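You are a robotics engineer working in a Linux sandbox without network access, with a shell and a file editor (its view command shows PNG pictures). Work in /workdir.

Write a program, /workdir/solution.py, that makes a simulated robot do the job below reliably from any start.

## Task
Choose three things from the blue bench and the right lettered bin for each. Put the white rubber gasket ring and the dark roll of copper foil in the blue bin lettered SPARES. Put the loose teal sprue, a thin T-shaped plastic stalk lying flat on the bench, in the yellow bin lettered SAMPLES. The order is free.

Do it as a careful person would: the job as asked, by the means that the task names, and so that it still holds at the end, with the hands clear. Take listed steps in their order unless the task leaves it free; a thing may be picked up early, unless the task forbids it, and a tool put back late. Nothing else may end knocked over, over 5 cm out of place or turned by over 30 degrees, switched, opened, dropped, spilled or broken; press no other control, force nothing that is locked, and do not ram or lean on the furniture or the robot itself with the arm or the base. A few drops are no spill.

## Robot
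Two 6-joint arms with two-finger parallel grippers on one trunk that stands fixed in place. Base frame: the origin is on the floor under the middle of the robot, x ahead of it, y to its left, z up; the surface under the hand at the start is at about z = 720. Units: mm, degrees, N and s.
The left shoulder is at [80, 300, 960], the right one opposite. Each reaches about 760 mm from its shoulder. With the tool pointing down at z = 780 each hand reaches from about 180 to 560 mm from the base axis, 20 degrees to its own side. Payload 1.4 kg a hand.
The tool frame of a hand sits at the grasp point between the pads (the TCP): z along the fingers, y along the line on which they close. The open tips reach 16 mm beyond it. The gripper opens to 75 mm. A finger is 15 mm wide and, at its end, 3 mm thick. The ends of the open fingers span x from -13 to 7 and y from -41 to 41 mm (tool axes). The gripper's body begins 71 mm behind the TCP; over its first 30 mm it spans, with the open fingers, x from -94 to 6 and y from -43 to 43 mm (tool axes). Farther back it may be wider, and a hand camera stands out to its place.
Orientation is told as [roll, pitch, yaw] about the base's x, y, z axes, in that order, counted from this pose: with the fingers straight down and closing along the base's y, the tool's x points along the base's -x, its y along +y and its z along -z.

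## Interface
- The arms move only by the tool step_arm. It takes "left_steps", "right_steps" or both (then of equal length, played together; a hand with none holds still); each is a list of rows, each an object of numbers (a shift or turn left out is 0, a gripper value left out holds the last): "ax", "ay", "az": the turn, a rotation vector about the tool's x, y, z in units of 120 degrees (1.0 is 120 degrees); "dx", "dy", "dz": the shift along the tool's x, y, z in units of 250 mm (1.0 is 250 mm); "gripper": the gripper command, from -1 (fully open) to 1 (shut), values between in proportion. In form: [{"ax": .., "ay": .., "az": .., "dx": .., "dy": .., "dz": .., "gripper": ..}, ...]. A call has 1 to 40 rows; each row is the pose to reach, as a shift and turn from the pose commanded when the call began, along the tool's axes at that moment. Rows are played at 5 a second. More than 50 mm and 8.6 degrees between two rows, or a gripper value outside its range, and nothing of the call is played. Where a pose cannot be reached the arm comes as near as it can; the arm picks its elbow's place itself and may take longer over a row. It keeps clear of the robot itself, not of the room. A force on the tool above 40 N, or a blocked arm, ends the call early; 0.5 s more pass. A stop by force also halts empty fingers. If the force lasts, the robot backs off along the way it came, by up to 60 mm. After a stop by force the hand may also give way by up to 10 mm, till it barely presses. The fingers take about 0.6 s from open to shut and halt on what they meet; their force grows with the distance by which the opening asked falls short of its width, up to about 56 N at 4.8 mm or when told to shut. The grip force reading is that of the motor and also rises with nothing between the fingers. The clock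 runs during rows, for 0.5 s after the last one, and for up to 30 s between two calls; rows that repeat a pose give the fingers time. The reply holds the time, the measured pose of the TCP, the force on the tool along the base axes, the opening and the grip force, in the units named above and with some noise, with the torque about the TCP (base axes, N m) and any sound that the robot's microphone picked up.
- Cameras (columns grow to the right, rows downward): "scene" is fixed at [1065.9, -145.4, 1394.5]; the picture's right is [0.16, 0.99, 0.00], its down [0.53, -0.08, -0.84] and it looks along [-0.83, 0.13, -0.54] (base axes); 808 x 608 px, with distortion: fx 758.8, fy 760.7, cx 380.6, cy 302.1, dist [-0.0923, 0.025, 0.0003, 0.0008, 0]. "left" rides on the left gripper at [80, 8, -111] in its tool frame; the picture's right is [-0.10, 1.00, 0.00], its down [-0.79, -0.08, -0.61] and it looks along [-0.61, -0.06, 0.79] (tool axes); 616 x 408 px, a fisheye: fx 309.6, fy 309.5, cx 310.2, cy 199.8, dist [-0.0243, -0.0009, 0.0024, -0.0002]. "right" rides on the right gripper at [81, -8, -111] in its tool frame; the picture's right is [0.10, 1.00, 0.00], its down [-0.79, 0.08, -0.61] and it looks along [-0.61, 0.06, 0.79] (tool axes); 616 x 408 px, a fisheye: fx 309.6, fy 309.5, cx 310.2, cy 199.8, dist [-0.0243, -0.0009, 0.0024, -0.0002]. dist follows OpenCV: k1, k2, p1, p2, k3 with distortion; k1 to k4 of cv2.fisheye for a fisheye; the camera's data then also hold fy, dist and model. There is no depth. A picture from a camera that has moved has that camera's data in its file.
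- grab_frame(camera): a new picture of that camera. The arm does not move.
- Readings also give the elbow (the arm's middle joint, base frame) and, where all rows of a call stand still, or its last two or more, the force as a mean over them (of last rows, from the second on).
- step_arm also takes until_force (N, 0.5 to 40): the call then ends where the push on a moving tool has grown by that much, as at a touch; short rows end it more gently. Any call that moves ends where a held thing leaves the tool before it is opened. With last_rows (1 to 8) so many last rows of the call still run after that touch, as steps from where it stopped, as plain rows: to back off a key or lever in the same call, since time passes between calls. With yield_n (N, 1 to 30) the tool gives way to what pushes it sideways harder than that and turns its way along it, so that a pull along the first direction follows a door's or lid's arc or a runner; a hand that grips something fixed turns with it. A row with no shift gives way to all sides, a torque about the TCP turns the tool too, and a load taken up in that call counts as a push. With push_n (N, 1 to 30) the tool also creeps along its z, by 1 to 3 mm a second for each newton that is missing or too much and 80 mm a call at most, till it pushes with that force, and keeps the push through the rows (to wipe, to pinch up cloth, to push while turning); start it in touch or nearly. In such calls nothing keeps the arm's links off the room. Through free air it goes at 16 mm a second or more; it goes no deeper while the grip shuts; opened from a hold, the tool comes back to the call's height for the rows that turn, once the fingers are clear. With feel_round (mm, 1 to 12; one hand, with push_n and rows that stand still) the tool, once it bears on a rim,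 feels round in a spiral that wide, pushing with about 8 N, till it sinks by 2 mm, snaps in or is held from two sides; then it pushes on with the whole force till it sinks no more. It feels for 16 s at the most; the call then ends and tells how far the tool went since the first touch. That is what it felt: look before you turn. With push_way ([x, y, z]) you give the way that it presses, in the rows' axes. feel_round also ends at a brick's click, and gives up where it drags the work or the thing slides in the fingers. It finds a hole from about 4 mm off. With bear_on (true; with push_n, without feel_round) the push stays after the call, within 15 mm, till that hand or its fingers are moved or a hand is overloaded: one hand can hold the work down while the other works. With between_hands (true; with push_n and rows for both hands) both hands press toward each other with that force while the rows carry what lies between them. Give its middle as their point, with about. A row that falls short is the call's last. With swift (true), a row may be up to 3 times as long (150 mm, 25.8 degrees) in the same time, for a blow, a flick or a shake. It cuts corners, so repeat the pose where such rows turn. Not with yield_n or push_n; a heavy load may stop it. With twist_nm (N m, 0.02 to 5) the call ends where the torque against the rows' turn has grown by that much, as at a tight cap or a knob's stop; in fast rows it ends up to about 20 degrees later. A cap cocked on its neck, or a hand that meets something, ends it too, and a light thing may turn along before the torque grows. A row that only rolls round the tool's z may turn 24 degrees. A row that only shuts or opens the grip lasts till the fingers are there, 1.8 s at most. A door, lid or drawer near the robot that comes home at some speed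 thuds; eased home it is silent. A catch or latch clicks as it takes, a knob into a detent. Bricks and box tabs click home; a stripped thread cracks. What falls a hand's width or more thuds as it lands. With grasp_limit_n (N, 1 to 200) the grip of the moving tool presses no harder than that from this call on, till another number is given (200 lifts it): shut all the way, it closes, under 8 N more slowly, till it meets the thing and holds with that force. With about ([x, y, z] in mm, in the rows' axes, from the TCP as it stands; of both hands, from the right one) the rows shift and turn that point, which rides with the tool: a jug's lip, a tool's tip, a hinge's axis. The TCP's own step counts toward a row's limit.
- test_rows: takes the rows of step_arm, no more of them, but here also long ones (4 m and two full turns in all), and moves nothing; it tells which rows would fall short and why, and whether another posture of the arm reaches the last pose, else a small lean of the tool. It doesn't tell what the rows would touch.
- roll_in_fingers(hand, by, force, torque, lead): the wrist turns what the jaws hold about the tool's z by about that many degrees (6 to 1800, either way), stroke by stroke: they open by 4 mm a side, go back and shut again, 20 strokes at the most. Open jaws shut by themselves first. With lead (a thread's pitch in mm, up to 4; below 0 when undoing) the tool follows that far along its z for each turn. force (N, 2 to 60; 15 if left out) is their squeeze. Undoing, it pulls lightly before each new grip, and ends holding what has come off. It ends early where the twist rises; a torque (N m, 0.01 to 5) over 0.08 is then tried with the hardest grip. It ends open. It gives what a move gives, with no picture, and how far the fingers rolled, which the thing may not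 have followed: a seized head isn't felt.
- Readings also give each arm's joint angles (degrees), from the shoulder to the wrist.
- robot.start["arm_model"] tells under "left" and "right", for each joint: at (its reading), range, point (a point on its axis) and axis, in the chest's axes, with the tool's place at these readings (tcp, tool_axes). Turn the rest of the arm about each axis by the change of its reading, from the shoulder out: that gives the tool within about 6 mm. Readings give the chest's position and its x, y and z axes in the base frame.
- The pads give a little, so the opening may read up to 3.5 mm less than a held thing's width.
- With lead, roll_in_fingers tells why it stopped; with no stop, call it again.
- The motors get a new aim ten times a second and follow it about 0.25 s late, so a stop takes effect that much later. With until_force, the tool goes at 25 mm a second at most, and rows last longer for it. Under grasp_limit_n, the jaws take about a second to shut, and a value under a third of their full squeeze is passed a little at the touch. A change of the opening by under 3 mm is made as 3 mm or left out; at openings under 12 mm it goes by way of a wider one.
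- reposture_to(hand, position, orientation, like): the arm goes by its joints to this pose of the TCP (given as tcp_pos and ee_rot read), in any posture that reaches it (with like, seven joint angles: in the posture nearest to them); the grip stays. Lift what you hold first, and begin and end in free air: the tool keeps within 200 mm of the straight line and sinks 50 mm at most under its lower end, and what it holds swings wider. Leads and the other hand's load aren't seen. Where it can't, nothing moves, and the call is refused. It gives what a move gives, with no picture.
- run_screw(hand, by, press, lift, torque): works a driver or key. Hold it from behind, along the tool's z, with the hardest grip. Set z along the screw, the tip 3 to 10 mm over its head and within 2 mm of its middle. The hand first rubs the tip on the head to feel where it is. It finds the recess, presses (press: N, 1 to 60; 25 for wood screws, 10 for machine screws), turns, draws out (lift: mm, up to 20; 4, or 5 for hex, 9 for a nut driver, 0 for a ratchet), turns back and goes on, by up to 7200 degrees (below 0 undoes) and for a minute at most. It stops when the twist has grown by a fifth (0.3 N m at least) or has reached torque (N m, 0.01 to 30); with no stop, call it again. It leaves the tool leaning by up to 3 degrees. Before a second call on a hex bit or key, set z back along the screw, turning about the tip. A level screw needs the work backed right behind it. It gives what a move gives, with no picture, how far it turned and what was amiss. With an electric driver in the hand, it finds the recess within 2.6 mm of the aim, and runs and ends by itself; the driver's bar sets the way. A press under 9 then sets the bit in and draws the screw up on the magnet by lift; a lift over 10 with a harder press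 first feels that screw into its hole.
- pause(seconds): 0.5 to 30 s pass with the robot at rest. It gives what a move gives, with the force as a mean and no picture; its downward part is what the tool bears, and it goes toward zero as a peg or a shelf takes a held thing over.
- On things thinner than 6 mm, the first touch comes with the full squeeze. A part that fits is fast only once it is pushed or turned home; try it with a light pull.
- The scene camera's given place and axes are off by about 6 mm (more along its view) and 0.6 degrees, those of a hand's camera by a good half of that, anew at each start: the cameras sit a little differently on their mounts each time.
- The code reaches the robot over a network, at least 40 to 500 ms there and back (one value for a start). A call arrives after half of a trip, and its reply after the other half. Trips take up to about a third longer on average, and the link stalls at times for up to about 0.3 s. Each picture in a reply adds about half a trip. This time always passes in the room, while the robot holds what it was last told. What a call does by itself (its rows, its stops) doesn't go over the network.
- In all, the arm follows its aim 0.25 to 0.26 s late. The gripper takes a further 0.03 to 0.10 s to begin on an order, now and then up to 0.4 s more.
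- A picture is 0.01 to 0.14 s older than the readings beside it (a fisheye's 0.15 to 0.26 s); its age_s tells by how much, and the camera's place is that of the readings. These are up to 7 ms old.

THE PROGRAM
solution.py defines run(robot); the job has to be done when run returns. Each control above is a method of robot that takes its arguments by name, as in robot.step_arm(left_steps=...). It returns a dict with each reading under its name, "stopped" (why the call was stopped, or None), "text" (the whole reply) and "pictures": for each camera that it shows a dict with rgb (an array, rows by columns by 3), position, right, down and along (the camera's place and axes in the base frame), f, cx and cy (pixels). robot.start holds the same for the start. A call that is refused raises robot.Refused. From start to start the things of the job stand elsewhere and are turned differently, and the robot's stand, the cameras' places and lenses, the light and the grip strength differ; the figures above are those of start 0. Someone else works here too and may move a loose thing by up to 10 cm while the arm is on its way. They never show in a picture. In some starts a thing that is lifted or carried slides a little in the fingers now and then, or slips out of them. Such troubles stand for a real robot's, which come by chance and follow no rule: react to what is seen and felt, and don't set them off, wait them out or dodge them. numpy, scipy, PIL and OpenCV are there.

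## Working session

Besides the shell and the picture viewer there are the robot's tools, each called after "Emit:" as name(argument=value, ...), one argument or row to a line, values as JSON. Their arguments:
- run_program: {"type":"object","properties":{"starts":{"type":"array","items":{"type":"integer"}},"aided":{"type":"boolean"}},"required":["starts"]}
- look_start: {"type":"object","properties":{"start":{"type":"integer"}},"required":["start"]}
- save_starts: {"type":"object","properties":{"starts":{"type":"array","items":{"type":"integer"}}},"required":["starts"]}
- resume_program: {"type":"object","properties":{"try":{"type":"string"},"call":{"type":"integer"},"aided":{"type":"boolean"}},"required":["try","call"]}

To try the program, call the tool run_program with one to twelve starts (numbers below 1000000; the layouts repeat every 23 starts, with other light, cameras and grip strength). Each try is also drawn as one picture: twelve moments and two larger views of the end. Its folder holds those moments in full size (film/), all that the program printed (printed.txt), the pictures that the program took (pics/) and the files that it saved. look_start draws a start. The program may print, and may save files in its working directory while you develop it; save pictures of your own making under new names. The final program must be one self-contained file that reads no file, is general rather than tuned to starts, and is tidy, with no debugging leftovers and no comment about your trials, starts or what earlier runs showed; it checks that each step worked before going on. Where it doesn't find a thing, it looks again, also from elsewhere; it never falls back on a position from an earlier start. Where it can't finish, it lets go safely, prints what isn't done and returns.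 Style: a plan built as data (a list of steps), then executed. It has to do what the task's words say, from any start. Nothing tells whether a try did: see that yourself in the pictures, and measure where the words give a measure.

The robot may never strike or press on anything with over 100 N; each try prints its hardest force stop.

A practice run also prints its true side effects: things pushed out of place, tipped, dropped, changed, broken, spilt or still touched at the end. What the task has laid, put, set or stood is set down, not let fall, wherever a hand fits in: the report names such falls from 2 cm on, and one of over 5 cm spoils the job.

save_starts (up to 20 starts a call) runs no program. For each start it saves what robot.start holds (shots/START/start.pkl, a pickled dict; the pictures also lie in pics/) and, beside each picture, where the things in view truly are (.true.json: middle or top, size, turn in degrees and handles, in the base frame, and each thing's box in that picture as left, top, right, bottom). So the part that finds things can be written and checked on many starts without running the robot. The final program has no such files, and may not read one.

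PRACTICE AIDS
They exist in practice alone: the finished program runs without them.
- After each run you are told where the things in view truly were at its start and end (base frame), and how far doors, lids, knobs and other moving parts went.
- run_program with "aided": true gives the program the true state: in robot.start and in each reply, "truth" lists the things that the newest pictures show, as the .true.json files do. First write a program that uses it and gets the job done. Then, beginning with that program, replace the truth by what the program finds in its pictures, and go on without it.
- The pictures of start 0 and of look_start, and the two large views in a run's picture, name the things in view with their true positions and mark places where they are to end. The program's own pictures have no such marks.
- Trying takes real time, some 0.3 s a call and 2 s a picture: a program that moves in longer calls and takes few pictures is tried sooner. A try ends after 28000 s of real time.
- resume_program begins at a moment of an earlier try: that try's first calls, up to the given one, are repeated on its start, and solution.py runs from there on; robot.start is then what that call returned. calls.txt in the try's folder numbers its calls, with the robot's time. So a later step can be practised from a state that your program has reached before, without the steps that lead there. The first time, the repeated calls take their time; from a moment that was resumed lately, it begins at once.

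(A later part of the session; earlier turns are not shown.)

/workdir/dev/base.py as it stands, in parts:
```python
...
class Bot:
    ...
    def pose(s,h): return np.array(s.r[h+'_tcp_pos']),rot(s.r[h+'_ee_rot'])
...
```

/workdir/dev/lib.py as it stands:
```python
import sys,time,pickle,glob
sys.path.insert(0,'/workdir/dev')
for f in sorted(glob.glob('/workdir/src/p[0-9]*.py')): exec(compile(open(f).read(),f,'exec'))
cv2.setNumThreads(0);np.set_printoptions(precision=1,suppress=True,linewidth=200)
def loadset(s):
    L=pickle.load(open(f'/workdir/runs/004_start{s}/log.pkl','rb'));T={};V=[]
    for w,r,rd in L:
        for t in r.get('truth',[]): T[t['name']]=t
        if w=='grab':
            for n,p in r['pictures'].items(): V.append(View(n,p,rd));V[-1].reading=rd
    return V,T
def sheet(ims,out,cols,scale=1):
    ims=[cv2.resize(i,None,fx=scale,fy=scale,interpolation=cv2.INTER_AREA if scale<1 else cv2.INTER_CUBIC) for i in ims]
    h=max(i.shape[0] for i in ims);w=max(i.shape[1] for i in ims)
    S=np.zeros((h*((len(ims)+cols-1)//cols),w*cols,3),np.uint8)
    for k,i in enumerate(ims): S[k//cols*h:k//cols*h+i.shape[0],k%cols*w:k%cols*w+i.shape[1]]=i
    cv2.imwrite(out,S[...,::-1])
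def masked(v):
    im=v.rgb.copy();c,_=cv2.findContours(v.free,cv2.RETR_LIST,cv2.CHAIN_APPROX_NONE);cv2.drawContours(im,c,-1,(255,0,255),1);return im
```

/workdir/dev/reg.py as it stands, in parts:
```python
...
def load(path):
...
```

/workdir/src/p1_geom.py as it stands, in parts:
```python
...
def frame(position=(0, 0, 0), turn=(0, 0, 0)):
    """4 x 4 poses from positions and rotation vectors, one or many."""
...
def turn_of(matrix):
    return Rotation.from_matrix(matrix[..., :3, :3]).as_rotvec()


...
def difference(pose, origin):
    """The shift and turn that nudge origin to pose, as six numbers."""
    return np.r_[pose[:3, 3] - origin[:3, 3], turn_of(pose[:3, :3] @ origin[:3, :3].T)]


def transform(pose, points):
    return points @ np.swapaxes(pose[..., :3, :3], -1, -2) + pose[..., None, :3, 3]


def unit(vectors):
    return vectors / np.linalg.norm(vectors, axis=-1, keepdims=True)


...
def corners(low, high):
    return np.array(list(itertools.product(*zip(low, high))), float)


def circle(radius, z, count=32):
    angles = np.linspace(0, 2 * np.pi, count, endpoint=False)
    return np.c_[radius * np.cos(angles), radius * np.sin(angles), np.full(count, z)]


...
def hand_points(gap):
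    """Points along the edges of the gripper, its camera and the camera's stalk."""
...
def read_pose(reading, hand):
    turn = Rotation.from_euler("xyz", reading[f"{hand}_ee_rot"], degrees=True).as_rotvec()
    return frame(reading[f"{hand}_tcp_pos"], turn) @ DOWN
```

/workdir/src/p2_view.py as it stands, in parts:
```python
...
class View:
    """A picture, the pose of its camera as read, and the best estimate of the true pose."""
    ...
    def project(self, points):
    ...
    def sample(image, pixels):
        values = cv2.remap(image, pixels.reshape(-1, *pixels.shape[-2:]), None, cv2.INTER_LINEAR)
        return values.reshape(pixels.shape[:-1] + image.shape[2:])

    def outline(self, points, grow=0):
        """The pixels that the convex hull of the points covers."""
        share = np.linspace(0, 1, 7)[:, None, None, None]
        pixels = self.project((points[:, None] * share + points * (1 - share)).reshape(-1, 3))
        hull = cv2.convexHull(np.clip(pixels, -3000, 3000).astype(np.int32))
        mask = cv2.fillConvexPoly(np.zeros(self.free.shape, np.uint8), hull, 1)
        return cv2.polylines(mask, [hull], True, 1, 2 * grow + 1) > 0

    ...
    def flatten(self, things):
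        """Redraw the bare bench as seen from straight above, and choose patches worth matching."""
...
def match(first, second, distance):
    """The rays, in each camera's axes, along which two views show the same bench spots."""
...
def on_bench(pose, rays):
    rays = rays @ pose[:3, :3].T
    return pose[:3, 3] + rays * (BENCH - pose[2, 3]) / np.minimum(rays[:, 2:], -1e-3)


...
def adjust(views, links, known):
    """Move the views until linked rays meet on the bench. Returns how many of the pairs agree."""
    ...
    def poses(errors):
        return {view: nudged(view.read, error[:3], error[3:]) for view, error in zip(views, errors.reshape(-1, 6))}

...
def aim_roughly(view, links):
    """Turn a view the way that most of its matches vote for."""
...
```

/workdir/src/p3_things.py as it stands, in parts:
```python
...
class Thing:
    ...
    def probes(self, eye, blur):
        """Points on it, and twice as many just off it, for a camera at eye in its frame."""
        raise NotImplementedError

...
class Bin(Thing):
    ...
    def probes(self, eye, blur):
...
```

```bash
cd /workdir && cat > dev/t15.py <<'E'
exec(open('/workdir/dev/lib.py').read())
ims=[]
for s in range(100,112):
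    V,T=loadset(s);P=pickle.load(open(f'runs/004_start{s}/poses.pkl','rb'))
    c=np.array(T['roll of copper foil']['centre'])
    for k in (2,0,1,3,4,9):
        v=V[k];v.pose=frame(P[k][0],turn_of(P[k][1]));uv=v.project(c[None])[0];r=70*v.focal[0]/np.linalg.norm(c-v.pose[:3,3])
        M=np.array([[r/65,0,uv[0]-r],[0,r/65,uv[1]-r]],float)
        ims.append(cv2.warpAffine(v.rgb,M,(130,130),flags=cv2.INTER_CUBIC|cv2.WARP_INVERSE_MAP))
sheet(ims,'view/a.png',12)
E
timeout 200 python3 dev/t15.py
```

```text
(no output)
```

View /workdir/view/a.png

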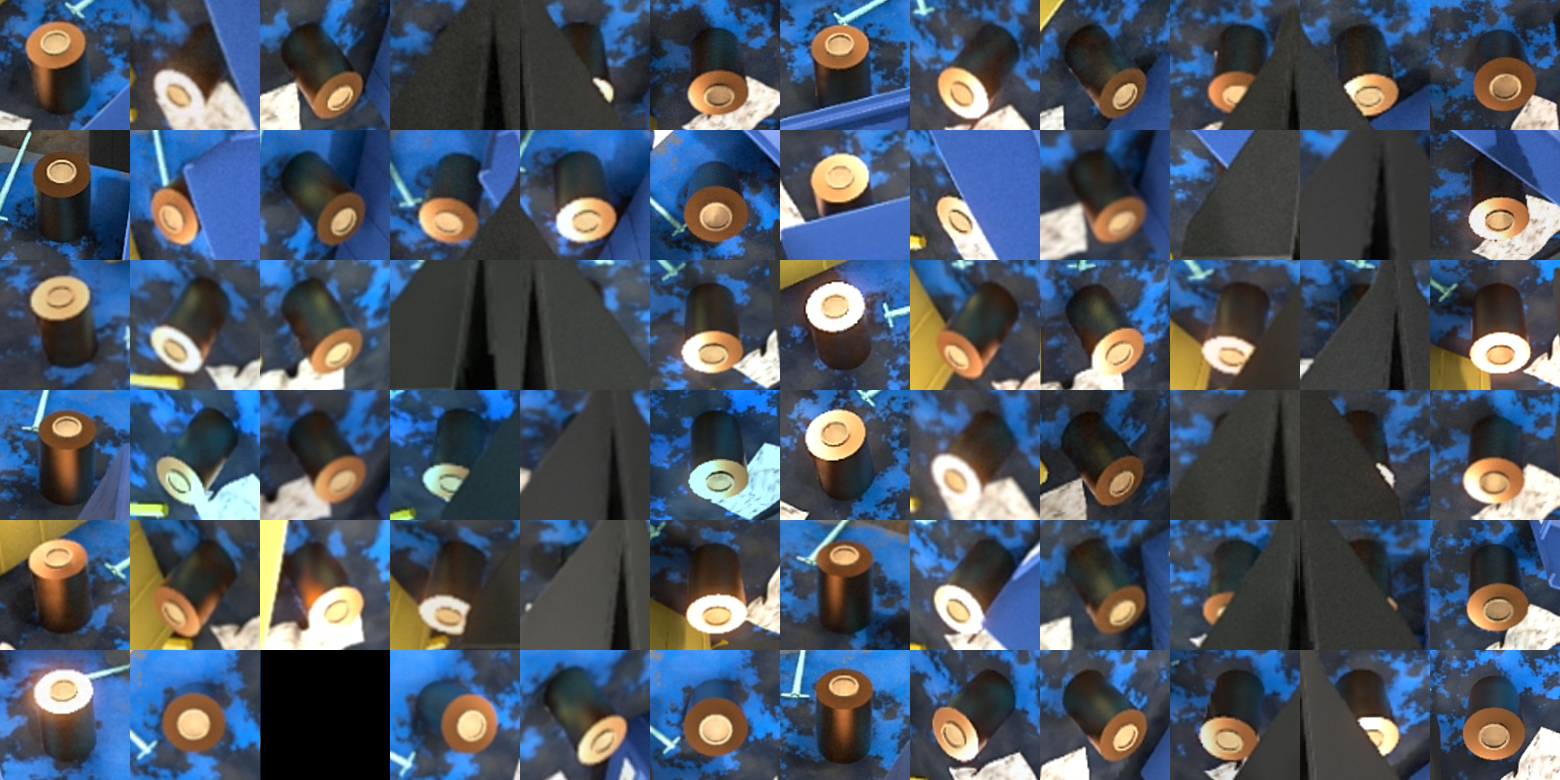

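```bash
cd /workdir && cat > dev/t16.py <<'E'
exec(open('/workdir/dev/lib.py').read())
for s in range(100,112):
    V,T=loadset(s);o=[]
    for k in (0,3,7,1,4):
        v=V[k];g=v.rgb[345:390,270:370].reshape(-1,3).astype(float);m=np.median(g,0);w=np.percentile(v.rgb[v.free>0],99.7,axis=0)
        o.append(f'{m[0]/m[1]:.2f} {m[2]/m[1]:.2f} {m[1]:3.0f} {w.astype(int)}')
    print(s,' | '.join(o),np.percentile(V[2].rgb.reshape(-1,3),99.7,axis=0))
ims=[]
for s in (102,107):
    V,T=loadset(s);P=pickle.load(open(f'runs/004_start{s}/poses.pkl','rb'))
    t=T['spares bin'];b=Bin('b','blue');b.spot=np.r_[t['centre'][:2],np.radians(t['yaw']+90)];c=np.array(t['centre'])
    for k in (2,0,3,4,8):
        v=V[k];v.pose=frame(P[k][0],turn_of(P[k][1]));uv=v.project(c[None])[0];r=170*v.focal[0]/np.linalg.norm(c-v.pose[:3,3]);r=min(r,230)
        im=v.rgb.copy();pr=b.probes(np.linalg.solve(b.frame(),v.pose[:,3])[:3],0)
        for p in v.project(transform(b.frame(),(pr[0]+pr[1])/2)): cv2.circle(im,tuple(int(round(x)) for x in p),1,(255,0,0),-1)
        M=np.array([[r/150,0,uv[0]-r],[0,r/150,uv[1]-r]],float)
        ims.append(cv2.warpAffine(im,M,(300,300),flags=cv2.INTER_CUBIC|cv2.WARP_INVERSE_MAP))
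        ims.append(cv2.warpAffine(np.dstack([np.uint8(255*v.maps['blue'])]*3),M,(300,300),flags=cv2.INTER_CUBIC|cv2.WARP_INVERSE_MAP))
sheet(ims[0:10:2]+ims[1:10:2]+ims[10::2]+ims[11::2],'view/a.png',5)
E
timeout 200 python3 dev/t16.py
```

```text
100 1.00 0.94  54 [240 231 232] | 1.00 0.94  50 [243 233 233] | 1.00 0.93  55 [235 232 237] | 0.95 0.94  62 [255 255 255] | 0.98 0.95  57 [243 247 247] [247. 250. 252.]
101 1.02 0.95  66 [255 255 255] | 1.03 0.95  64 [255 255 255] | 1.02 0.95  62 [255 255 255] | 0.95 1.01  77 [255 255 255] | 0.95 1.00  81 [255 255 255] [255. 255. 255.]
102 0.98 0.97  58 [255 255 255] | 1.00 0.98  51 [255 255 255] | 0.98 0.97  63 [255 255 255] | 0.96 1.00  70 [249 254 255] | 0.96 1.02  73 [250 255 255] [248. 253. 255.]
103 0.98 0.95  60 [254 252 255] | 0.97 0.96  67 [255 255 255] | 0.99 0.97  69 [255 255 255] | 0.99 0.99  70 [255 255 255] | 0.99 1.00  73 [234 236 239] [255. 255. 255.]
104 0.95 0.97  59 [241 248 250] | 0.95 0.95  60 [245 254 255] | 0.95 0.97  75 [255 255 255] | 0.92 0.94  63 [255 255 255] | 0.94 0.96  53 [255 255 255] [255. 255. 255.]
105 1.04 0.91  53 [255 255 251] | 1.04 0.90  51 [255 249 241] | 1.02 0.89  57 [255 255 255] | 0.95 0.95  63 [255 255 255] | 0.98 0.98  63 [241 243 246] [255. 255. 255.]
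106 0.66 1.16  73 [218 255 255] | 0.66 1.17  64 [192 255 255] | 0.64 1.15  59 [190 255 255] | 0.95 0.93  44 [233 226 241] | 1.00 0.98  52 [255 254 252] [255. 255. 255.]
107 1.00 0.94  62 [255 255 255] | 1.00 0.94  63 [255 255 255] | 1.00 0.95  57 [250 250 249] | 1.01 0.96  75 [222 219 220] | 1.01 0.97  90 [239 231 221] [255. 255. 255.]
108 1.02 0.90  52 [249 243 235] | 1.02 0.90  50 [237 233 226] | 1.02 0.92  49 [243 239 234] | 0.99 0.92  77 [255 255 255] | 1.01 0.95  78 [255 255 255] [255. 255. 255.]
109 0.96 0.96  52 [255 255 255] | 0.93 0.89  46 [255 255 255] | 0.95 0.95  58 [255 255 255] | 0.98 0.96  81 [255 255 255] | 0.97 0.96  72 [235 238 236] [255. 255. 253.]
110 0.97 0.97  73 [255 255 255] | 0.93 0.93  42 [255 255 255] | 0.98 0.98  65 [255 255 255] | 0.97 1.00  72 [255 237 240] | 0.98 1.00  81 [248 247 247] [255. 255. 255.]
111 0.99 0.99  69 [255 255 255] | 1.00 0.99  71 [232 236 243] | 1.00 1.00  59 [253 255 255] | 1.01 0.95  76 [255 255 255] | 1.01 0.96  75 [255 255 255] [255. 255. 255.]
```

View /workdir/view/a.png

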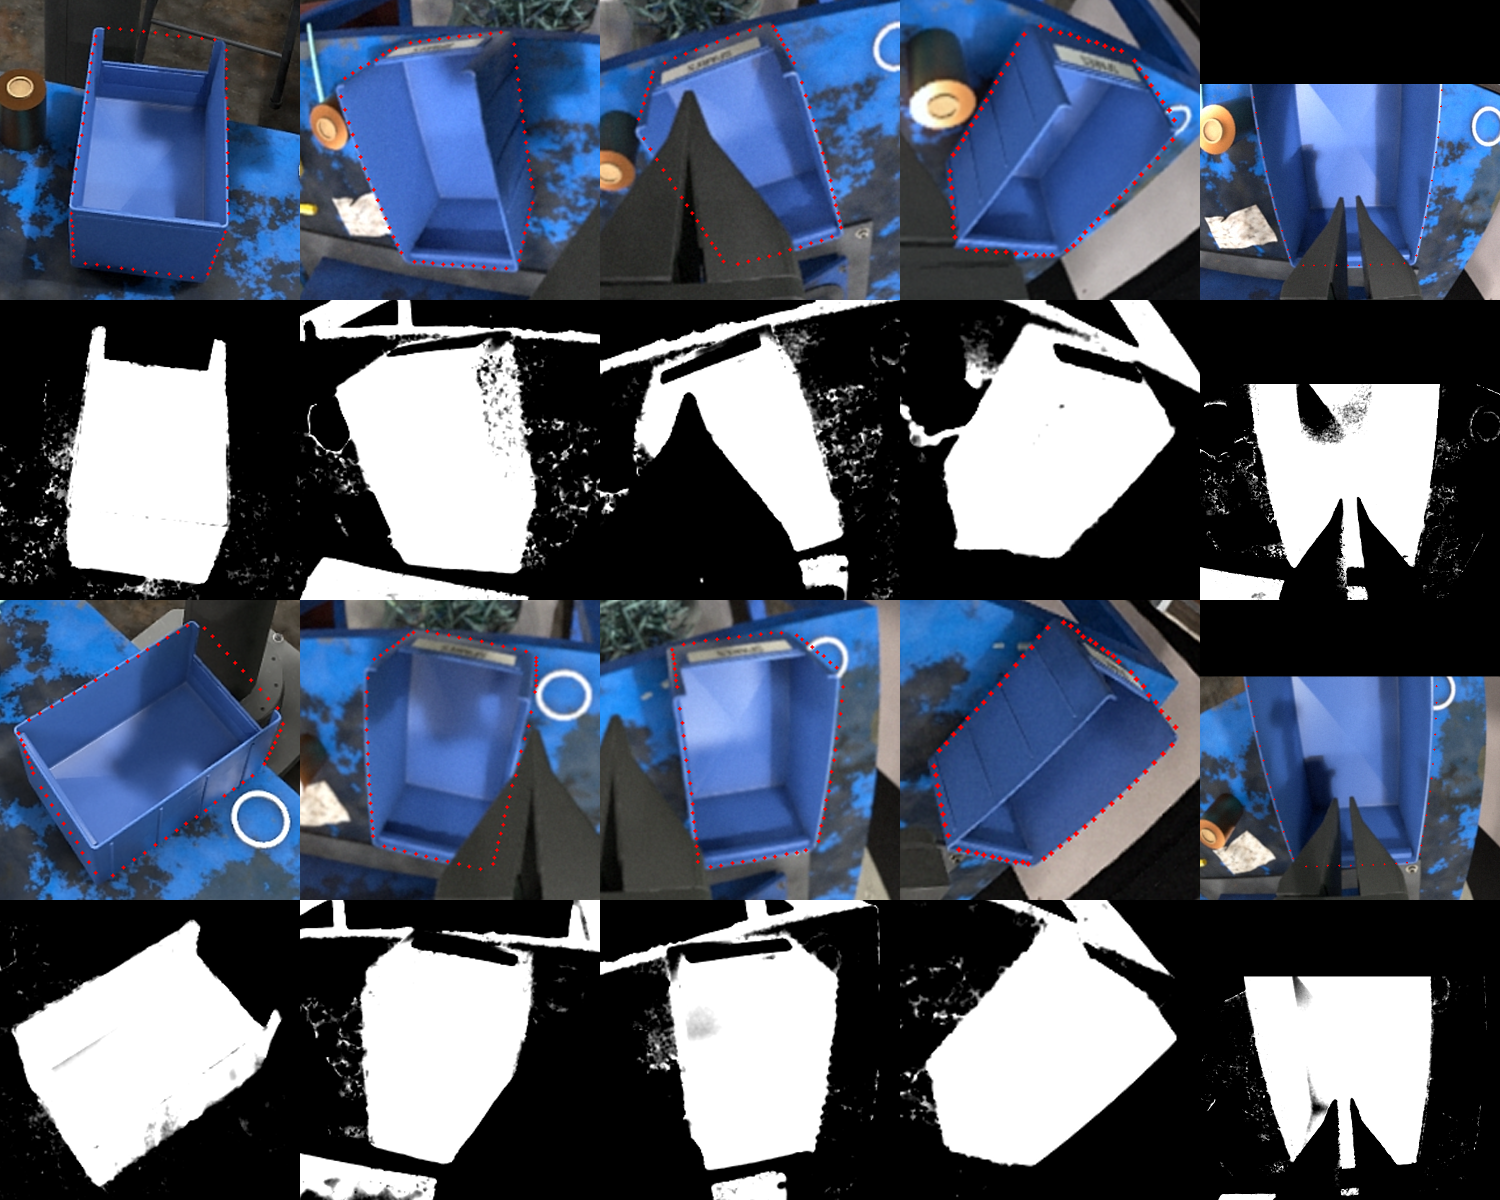

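```bash
cd /workdir && cat dev/tab.py; cat > dev/t17.py <<'E'
exec(open('/workdir/dev/lib.py').read())
for s in range(100,112):
    L=pickle.load(open(f'/workdir/runs/004_start{s}/log.pkl','rb'));T={}
    for w,r,rd in L:
        for t in r.get('truth',[]): T[t['name']]=t
    print(s,s%23,*[{k:v for k,v in T[n].items() if k not in('name','box','boxes')} for n in ('spares bin','sample bin')])
E
timeout 200 python3 dev/t17.py
```

```text
import json,pickle,glob,numpy as np
def truth(s):
    T={}
    for c in ['scene','left','right']:
        for t in json.load(open(f'shots/{s}/pics/000_{c}.true.json'))['things']:
            T.setdefault(t['name'],t)
    return T
if __name__=='__main__':
  for s in range(40):
    T=truth(s); d=pickle.load(open(f'shots/{s}/start.pkl','rb'))
    print(s, d['left_tcp_pos'], d['pictures']['scene']['position'])
    for n,t in T.items():
        if 'switch' in n: continue
        print('    ',n,t['centre'],t.get('size'),t.get('yaw'),t.get('tilt'),t.get('foot_top_z',t.get('top_z')))
100 8 {'centre': [487.0, 194.0, 782.0], 'size': [150.0, 235.0, 125.0], 'yaw': 94.0, 'tilt': 0, 'foot_top_z': [720.0, 845.0], 'handles': [[601.0, 202.0, 785.0]]} {'centre': [483.0, -215.0, 782.0], 'size': [150.0, 235.0, 125.0], 'yaw': -84.0, 'tilt': 0, 'foot_top_z': [720.0, 845.0], 'handles': [[369.0, -227.0, 785.0]]}
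101 9 {'centre': [555.0, 224.0, 782.0], 'size': [150.0, 235.0, 125.0], 'yaw': 160.0, 'tilt': 0, 'foot_top_z': [720.0, 845.0], 'handles': [[594.0, 332.0, 785.0]]} {'centre': [405.0, -236.0, 782.0], 'size': [150.0, 235.0, 125.0], 'yaw': 64.0, 'tilt': 0, 'foot_top_z': [720.0, 845.0], 'handles': [[508.0, -287.0, 785.0]]}
102 10 {'centre': [464.0, 162.0, 782.0], 'size': [150.0, 235.0, 125.0], 'yaw': -83.0, 'tilt': 0, 'foot_top_z': [720.0, 845.0], 'handles': [[350.0, 147.0, 785.0]]} {'centre': [459.0, -232.0, 782.0], 'size': [150.0, 235.0, 125.0], 'yaw': 90.0, 'tilt': 0, 'foot_top_z': [720.0, 845.0], 'handles': [[573.0, -232.0, 785.0]]}
103 11 {'centre': [476.0, 103.0, 782.0], 'size': [150.0, 235.0, 125.0], 'yaw': 96.0, 'tilt': 0, 'foot_top_z': [720.0, 845.0], 'handles': [[590.0, 114.0, 785.0]]} {'centre': [497.0, -358.0, 782.0], 'size': [150.0, 235.0, 125.0], 'yaw': -20.0, 'tilt': 0, 'foot_top_z': [720.0, 845.0], 'handles': [[458.0, -466.0, 785.0]]}
104 12 {'centre': [500.0, 245.0, 782.0], 'size': [150.0, 235.0, 125.0], 'yaw': 72.0, 'tilt': 0, 'foot_top_z': [720.0, 845.0], 'handles': [[609.0, 209.0, 785.0]]} {'centre': [467.0, -261.0, 782.0], 'size': [150.0, 235.0, 125.0], 'yaw': -172.0, 'tilt': 0, 'foot_top_z': [720.0, 845.0], 'handles': [[452.0, -148.0, 785.0]]}
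105 13 {'centre': [526.0, 181.0, 782.0], 'size': [150.0, 235.0, 125.0], 'yaw': -174.0, 'tilt': 0, 'foot_top_z': [720.0, 845.0], 'handles': [[515.0, 295.0, 785.0]]} {'centre': [478.0, -277.0, 782.0], 'size': [150.0, 235.0, 125.0], 'yaw': -79.0, 'tilt': 0, 'foot_top_z': [720.0, 845.0], 'handles': [[366.0, -298.0, 785.0]]}
106 14 {'centre': [565.0, 170.0, 782.0], 'size': [150.0, 235.0, 125.0], 'yaw': 76.0, 'tilt': 0, 'foot_top_z': [720.0, 845.0], 'handles': [[676.0, 142.0, 785.0]]} {'centre': [446.0, -326.0, 782.0], 'size': [150.0, 235.0, 125.0], 'yaw': -70.0, 'tilt': 0, 'foot_top_z': [720.0, 845.0], 'handles': [[338.0, -364.0, 785.0]]}
107 15 {'centre': [461.0, 241.0, 782.0], 'size': [150.0, 235.0, 125.0], 'yaw': -98.0, 'tilt': 0, 'foot_top_z': [720.0, 845.0], 'handles': [[347.0, 256.0, 785.0]]} {'centre': [417.0, -246.0, 782.0], 'size': [150.0, 235.0, 125.0], 'yaw': -174.0, 'tilt': 0, 'foot_top_z': [720.0, 845.0], 'handles': [[405.0, -132.0, 785.0]]}
108 16 {'centre': [517.0, 186.0, 782.0], 'size': [150.0, 235.0, 125.0], 'yaw': -179.0, 'tilt': 0, 'foot_top_z': [720.0, 845.0], 'handles': [[515.0, 300.0, 785.0]]} {'centre': [499.0, -279.0, 782.0], 'size': [150.0, 235.0, 125.0], 'yaw': -91.0, 'tilt': 0, 'foot_top_z': [720.0, 845.0], 'handles': [[385.0, -277.0, 785.0]]}
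109 17 {'centre': [534.0, 198.0, 782.0], 'size': [150.0, 235.0, 125.0], 'yaw': -56.0, 'tilt': 0, 'foot_top_z': [720.0, 845.0], 'handles': [[440.0, 133.0, 785.0]]} {'centre': [464.0, -337.0, 782.0], 'size': [150.0, 235.0, 125.0], 'yaw': -123.0, 'tilt': 0, 'foot_top_z': [720.0, 845.0], 'handles': [[368.0, -275.0, 785.0]]}
110 18 {'centre': [288.0, 580.0, 782.0], 'size': [150.0, 235.0, 125.0], 'yaw': 44.0, 'tilt': 0, 'foot_top_z': [720.0, 845.0], 'handles': [[369.0, 498.0, 785.0]]} {'centre': [508.0, 105.0, 782.0], 'size': [150.0, 235.0, 125.0], 'yaw': 48.0, 'tilt': 0, 'foot_top_z': [720.0, 845.0], 'handles': [[593.0, 29.0, 785.0]]}
111 19 {'centre': [551.0, 255.0, 782.0], 'size': [150.0, 235.0, 125.0], 'yaw': 162.0, 'tilt': 0, 'foot_top_z': [720.0, 845.0], 'handles': [[586.0, 364.0, 785.0]]} {'centre': [464.0, -289.0, 782.0], 'size': [150.0, 235.0, 125.0], 'yaw': 0.0, 'tilt': 0, 'foot_top_z': [720.0, 845.0], 'handles': [[465.0, -403.0, 785.0]]}
```

```bash
cd /workdir && cat > dev/t18.py <<'E'
exec(open('/workdir/dev/lib.py').read())
for s in range(40):
    d=pickle.load(open(f'shots/{s}/start.pkl','rb'));o=[]
    for n,p in d['pictures'].items():
        v=View(n,p,d);m=np.zeros(v.free.shape,bool)
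        for h in ([n] if n in HANDS else HANDS):
            m|=v.outline(transform(read_pose(d,h),corners((-80,-30,-95),(-5,30,-62))))
        g=np.median(v.rgb[m],0) if m.sum()>50 else np.ones(3)
        b=v.rgb[(v.maps['paint']>0.5)&(v.rgb[...,2]>130)&(v.rgb[...,2]<250)];b=np.median(b,0)
        o.append(f'{n[0]} {m.sum():5d} {g[0]/g[1]:.2f} {g[2]/g[1]:.2f} {g[1]:3.0f} b{b[0]/b[2]:.2f},{b[1]/b[2]:.2f}')
    print(s,' | '.join(o))
E
timeout 400 python3 dev/t18.py
```

```text
0 s  9726 0.88 1.07  59 b0.25,0.54 | r 18583 0.97 1.00  66 b0.24,0.59 | l 18411 0.98 0.98  63 b0.22,0.57
1 s  6211 1.00 0.96  80 b0.20,0.57 | r 18149 1.03 1.02  64 b0.24,0.59 | l 18453 0.98 0.96  48 b0.21,0.57
2 s  5517 0.99 0.93  73 b0.24,0.59 | r 18109 1.00 1.00  58 b0.24,0.60 | l 18573 0.95 0.95  39 b0.23,0.58
3 s  3862 0.94 0.99  68 b0.23,0.58 | r 18081 1.00 0.98  60 b0.24,0.60 | l 18003 0.93 0.96  54 b0.23,0.58
4 s  7421 0.97 0.99  71 b0.21,0.58 | r 17964 1.00 1.00  56 b0.22,0.59 | l 18076 0.98 1.02  64 b0.21,0.58
5 s  7106 1.00 0.97  64 b0.21,0.58 | r 19156 1.00 1.06  49 b0.23,0.58 | l 19333 0.98 0.96  53 b0.23,0.58
6 s  5806 1.03 0.97 101 b0.22,0.58 | r 18484 1.00 0.96  47 b0.23,0.58 | l 18827 1.00 0.98  62 b0.22,0.57
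7 s  7429 0.99 0.96  81 b0.20,0.59 | r 18696 0.96 1.04  55 b0.22,0.57 | l 19179 0.98 0.96  51 b0.21,0.58
8 s  7081 1.00 0.95  57 b0.22,0.60 | r 18213 1.03 0.97  64 b0.24,0.59 | l 18170 0.94 1.00  54 b0.23,0.58
9 s  5855 1.01 0.95  79 b0.21,0.59 | r 18744 1.03 0.98  64 b0.23,0.59 | l 18871 0.98 0.94  54 b0.21,0.57
10 s  5006 0.98 0.98  61 b0.21,0.58 | r 19061 1.00 0.98  41 b0.23,0.58 | l 19266 1.00 0.94  54 b0.25,0.60
11 s  5130 0.98 1.00  58 b0.22,0.58 | r 18238 1.00 1.10  62 b0.22,0.57 | l 18118 0.94 1.00  51 b0.23,0.57
12 s  4256 0.97 1.01  68 b0.22,0.58 | r 18677 1.00 0.93  58 b0.24,0.60 | l 18957 1.00 0.93  61 b0.24,0.59
13 s  8803 0.98 0.95  60 b0.21,0.58 | r 18146 1.02 0.98  62 b0.22,0.59 | l 18007 0.96 0.98  50 b0.20,0.57
14 s  6192 0.97 0.96  68 b0.21,0.58 | r 18730 1.04 0.98  48 b0.23,0.59 | l 18821 0.98 0.95  55 b0.21,0.58
15 s  4699 0.95 1.02  61 b0.21,0.58 | r 18966 1.00 0.97  64 b0.24,0.60 | l 19374 0.99 0.97  68 b0.23,0.59
16 s  7134 0.97 0.95  66 b0.22,0.59 | r 18259 0.98 0.98  55 b0.22,0.57 | l 18342 0.92 0.96  48 b0.21,0.57
17 s  4100 1.01 0.96  67 b0.24,0.59 | r 18235 1.01 0.99  69 b0.25,0.60 | l 18132 0.99 0.93  67 b0.21,0.60
18 s  5979 1.00 0.98  44 b0.19,0.57 | r 18744 0.96 0.97  68 b0.12,0.49 | l 18486 1.00 0.96  67 b0.20,0.58
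19 s  5391 0.97 0.99  68 b0.21,0.57 | r 18398 0.97 1.03  59 b0.22,0.57 | l 18797 1.00 0.96  55 b0.21,0.58
20 s  4350 1.02 0.95  60 b0.21,0.59 | r 17952 0.98 0.98  64 b0.23,0.58 | l 18057 1.02 0.93  56 b0.22,0.60
21 s  5004 1.03 0.92  71 b0.23,0.61 | r 18957 1.01 0.97  75 b0.23,0.59 | l 19233 1.04 0.96  48 b0.22,0.59
22 s  4690 1.07 0.97  60 b0.21,0.59 | r 18523 0.97 1.03  64 b0.21,0.58 | l 18517 1.02 0.89  44 b0.20,0.59
23 s  6776 1.00 0.95  61 b0.22,0.58 | r 18420 0.98 0.98  60 b0.22,0.58 | l 18065 1.00 0.96  52 b0.21,0.57
24 s  6649 0.97 0.98  63 b0.21,0.57 | r 18799 1.06 1.06  70 b0.24,0.58 | l 18979 0.95 0.97  61 b0.20,0.57
25 s  5677 1.00 0.95  58 b0.23,0.59 | r 18163 0.98 1.03  58 b0.23,0.58 | l 18094 1.00 0.95  61 b0.24,0.58
26 s  4431 0.98 0.95  42 b0.22,0.58 | r 18117 1.00 0.98  52 b0.24,0.60 | l 18078 0.93 0.96  55 b0.24,0.58
27 s  5838 0.97 0.96  70 b0.20,0.59 | r 18736 0.97 1.00  63 b0.22,0.60 | l 18902 1.02 0.96  53 b0.22,0.59
28 s  7740 0.98 0.95  57 b0.22,0.59 | r 18542 1.09 0.92  65 b0.25,0.62 | l 18924 1.00 0.93  46 b0.24,0.60
29 s  4147 0.98 0.97  63 b0.22,0.58 | r 18313 1.05 0.93  43 b0.24,0.60 | l 18276 0.95 0.97  58 b0.24,0.58
30 s  4540 0.97 0.94  68 b0.21,0.58 | r 17027 1.00 0.97  62 b0.23,0.59 | l 18302 1.00 0.92  53 b0.20,0.59
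31 s  7875 1.03 0.97  60 b0.22,0.58 | r 18010 1.00 0.96  56 b0.23,0.59 | l 18207 0.87 1.02  45 b0.23,0.56
32 s  6777 1.02 0.94  48 b0.21,0.58 | r 18640 0.98 0.95  59 b0.23,0.61 | l 18952 0.98 0.94  51 b0.21,0.58
33 s  9628 1.04 0.94  54 b0.24,0.60 | r 17886 0.98 0.98  54 b0.23,0.58 | l 18110 0.98 0.93  59 b0.25,0.60
34 s  6892 1.00 0.95  61 b0.22,0.59 | r 18084 0.97 1.00  60 b0.24,0.59 | l 18093 1.02 0.92  52 b0.24,0.59
35 s  7323 1.03 0.95  60 b0.24,0.59 | r 18814 1.00 0.96  52 b0.23,0.59 | l 19094 0.97 0.96  76 b0.22,0.58
36 s  7116 0.97 1.02  63 b0.20,0.56 | r 17927 0.97 1.07  59 b0.22,0.57 | l 18304 1.00 0.93  57 b0.22,0.59
37 s  6619 1.04 0.95  75 b0.20,0.59 | r 18299 1.00 1.00  53 b0.24,0.58 | l 18110 0.94 0.96  50 b0.21,0.58
38 s  4968 0.97 0.95  65 b0.22,0.58 | r 18672 1.02 1.02  66 b0.23,0.59 | l 18741 1.02 0.94  52 b0.20,0.58
39 s  6740 0.97 0.97  61 b0.22,0.58 | r 17846 0.97 0.97  65 b0.23,0.59 | l 18156 0.96 0.95  57 b0.21,0.58
```

```bash
cd /workdir && cat > dev/t19.py <<'E'
exec(open('/workdir/dev/lib.py').read())
for s,k in ((109,3),(110,3),(109,0),(110,1)):
    V,T=loadset(s);P=pickle.load(open(f'runs/004_start{s}/poses.pkl','rb'));v=V[k];true=frame(P[k][0],turn_of(P[k][1]))
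    D=lambda:difference(v.pose,true)*[1,1,1,57,57,57]
    print(s,k,'scene off',difference(V[2].pose,frame(P[2][0],turn_of(P[2][1])))*[1,1,1,57,57,57],'start',D())
    V[2].flatten([]);v.flatten([]);links=[match(v,V[2],50)];aim_roughly(v,links);print(len(links[0].spread),D())
    print(adjust([v],links,[]),D());v.flatten([]);links=[match(v,V[2],11)];print(len(links[0].spread),adjust([v],links,[]),D())
E
timeout 400 python3 dev/t19.py
```

```text
109 3 scene off [-3.2 -5.1  1.6 -0.4  0.7  0.8] start [ 3.7  8.   7.4 -0.2  1.7 -1.5]
201 [ 3.7  8.   7.4 -3.4  4.  -1.6]
27 [ 0.6  3.   9.7 -3.2  3.6 -1. ]
128 24 [ 0.3  2.9  9.6 -3.3  3.7 -0.9]
110 3 scene off [-1.2 -0.3  4.3 -0.8 -0.4 -0.2] start [ 1.1 -3.  -5.2 -1.  -0.4  1.2]
153 [ 1.1 -3.  -5.2 -2.3 -1.3 -0.9]
42 [ 1.8 -1.5 -2.4 -2.5 -1.3 -1. ]
142 42 [ 2.1 -1.4 -2.7 -2.5 -1.3 -1. ]
109 0 scene off [-3.2 -5.1  1.6 -0.4  0.7  0.8] start [ 0.8  5.4  4.4 -0.9  1.  -1.3]
127 [ 0.8  5.4  4.4 -3.6  3.9 -0.8]
11 [-0.4  0.3  0.8 -2.9  3.1 -1. ]
97 22 [-0.6  0.5  1.2 -2.7  3.1 -1. ]
110 1 scene off [-1.2 -0.3  4.3 -0.8 -0.4 -0.2] start [-0.   0.1  0.   0.5  0.5 -0.2]
6 [-0.   0.1  0.   0.5  0.5 -0.2]
0 [-0.   0.1  0.   0.5  0.5 -0.2]
0 0 [-0.   0.1  0.   0.5  0.5 -0.2]
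```

```bash
cd /workdir && cat > dev/t19.py <<'E'
exec(open('/workdir/dev/lib.py').read())
ims=[]
for s,k in ((109,3),(110,3)):
    V,T=loadset(s);v=V[k]
    V[2].flatten([]);v.flatten([]);l=match(v,V[2],50)
    a=on_bench(v.pose,l.first_rays);b=on_bench(V[2].pose,l.second_rays)
    for w in (v,V[2]):
        im=w.sample(w.rgb,w.project(PATTERN_GRID.at(BENCH))).copy();im[~w.usable]//=2
        for p,q in zip(a,b):
            p=((p[:2]-PATTERN_GRID.low)/1.5).astype(int);q=((q[:2]-PATTERN_GRID.low)/1.5).astype(int)
            cv2.line(im,tuple(p),tuple(q),(255,255,0),1);cv2.circle(im,tuple(p),2,(255,0,0),-1)
        ims.append(np.ascontiguousarray(im[150:1100,200:]))
sheet(ims,'view/a.png',4)
E
timeout 400 python3 dev/t19.py
```

```text
(no output)
```

View /workdir/view/a.png

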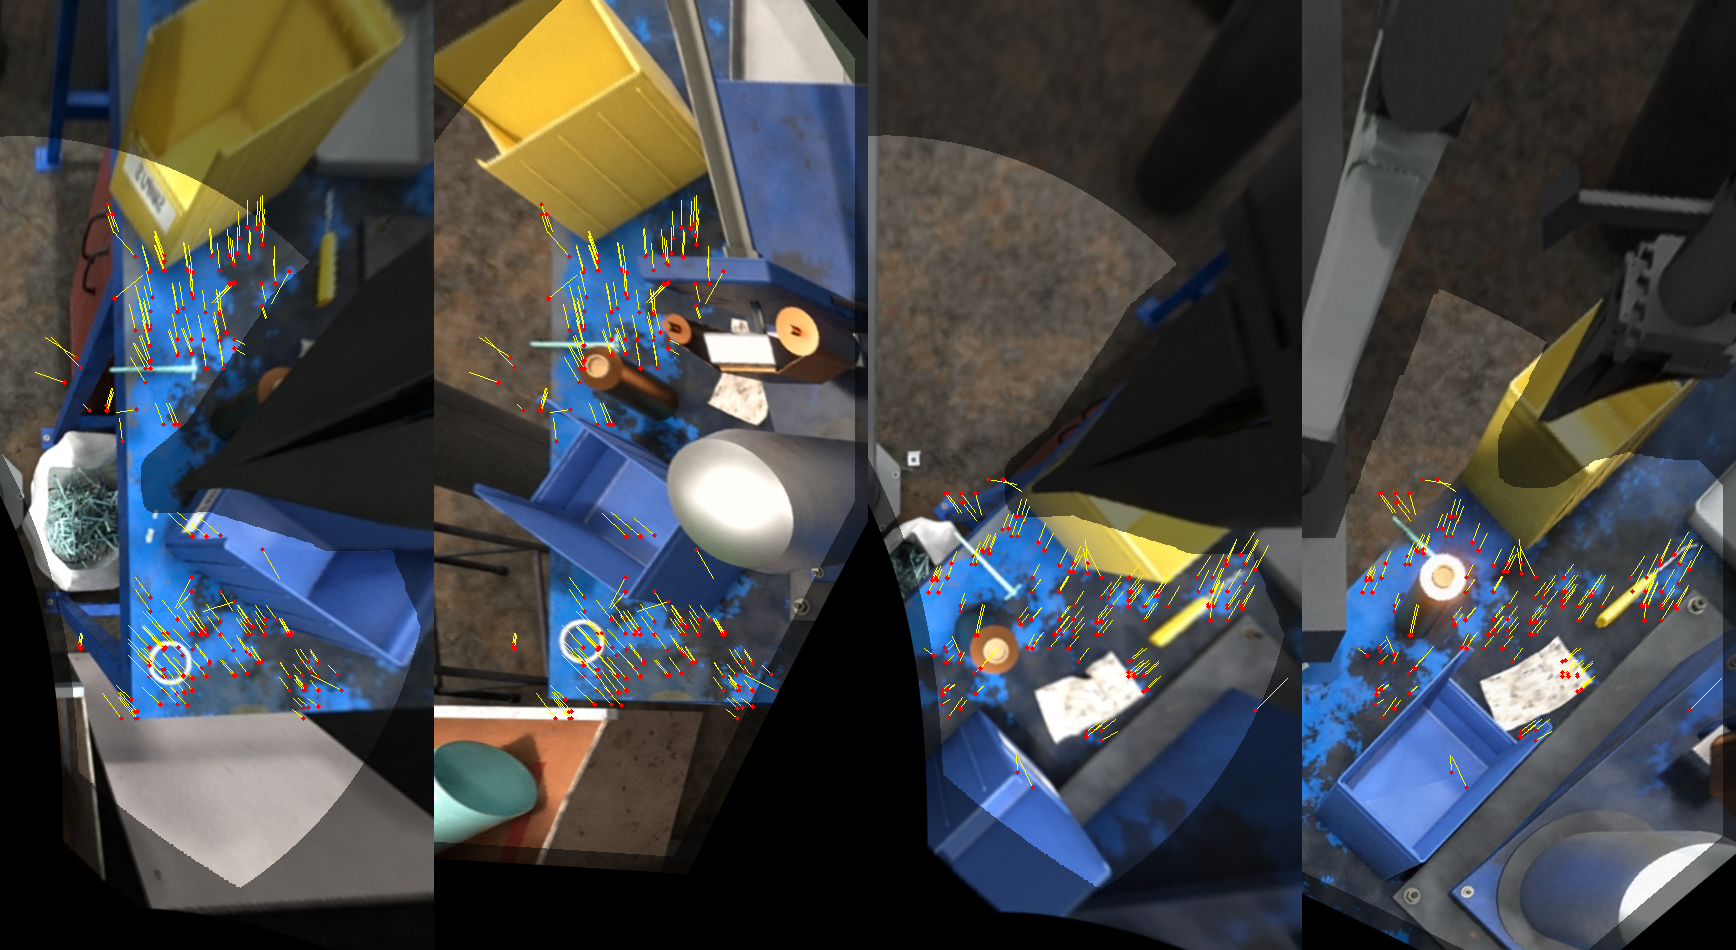

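```bash
cd /workdir && cat > dev/t20.py <<'E'
exec(open('/workdir/dev/lib.py').read())
c=[]
for s in range(100,112):
    V,T=loadset(s);P=pickle.load(open(f'runs/004_start{s}/poses.pkl','rb'))
    for sc,k in ((2,0),(2,1),(6,5)):
        v=V[sc];v.pose=frame(P[2][0],turn_of(P[2][1]));h=V[k];tool=frame(P[k][0],turn_of(P[k][1]))@np.linalg.inv(h.read)@h.tool
        m=transform(tool,np.array([[0,0,-90.]]));uv=v.project(m)[0];d=v.pose[:3,3]-m[0];side=abs(unit(d)@tool[:3,1])
        if 70<uv[0]<740 and 60<uv[1]<540: c.append((side,s,v,tool,uv,np.linalg.norm(d)))
c.sort(key=lambda x:-x[0]);ims=[]
for side,s,v,tool,uv,d in c[:6]:
    r=150*v.focal[0]/d;M=np.array([[r/250,0,uv[0]-r],[0,r/250,uv[1]-r]],float)
    im=cv2.warpAffine(v.rgb,M,(500,500),flags=cv2.INTER_CUBIC|cv2.WARP_INVERSE_MAP);im=np.uint8(255*(im/255)**0.55)
    for p in (v.project(transform(tool,hand_points(0)))-uv+r)*250/r: cv2.circle(im,tuple(int(round(x)) for x in p),1,(255,0,0),-1)
    ims.append(im);print(s,side)
sheet(ims,'view/a.png',3)
E
timeout 400 python3 dev/t20.py
```

```text
111 0.9450505953880401
104 0.9103375562179259
107 0.8730146754964102
100 0.863524932721029
108 0.8286414187607901
103 0.821018997554237
```

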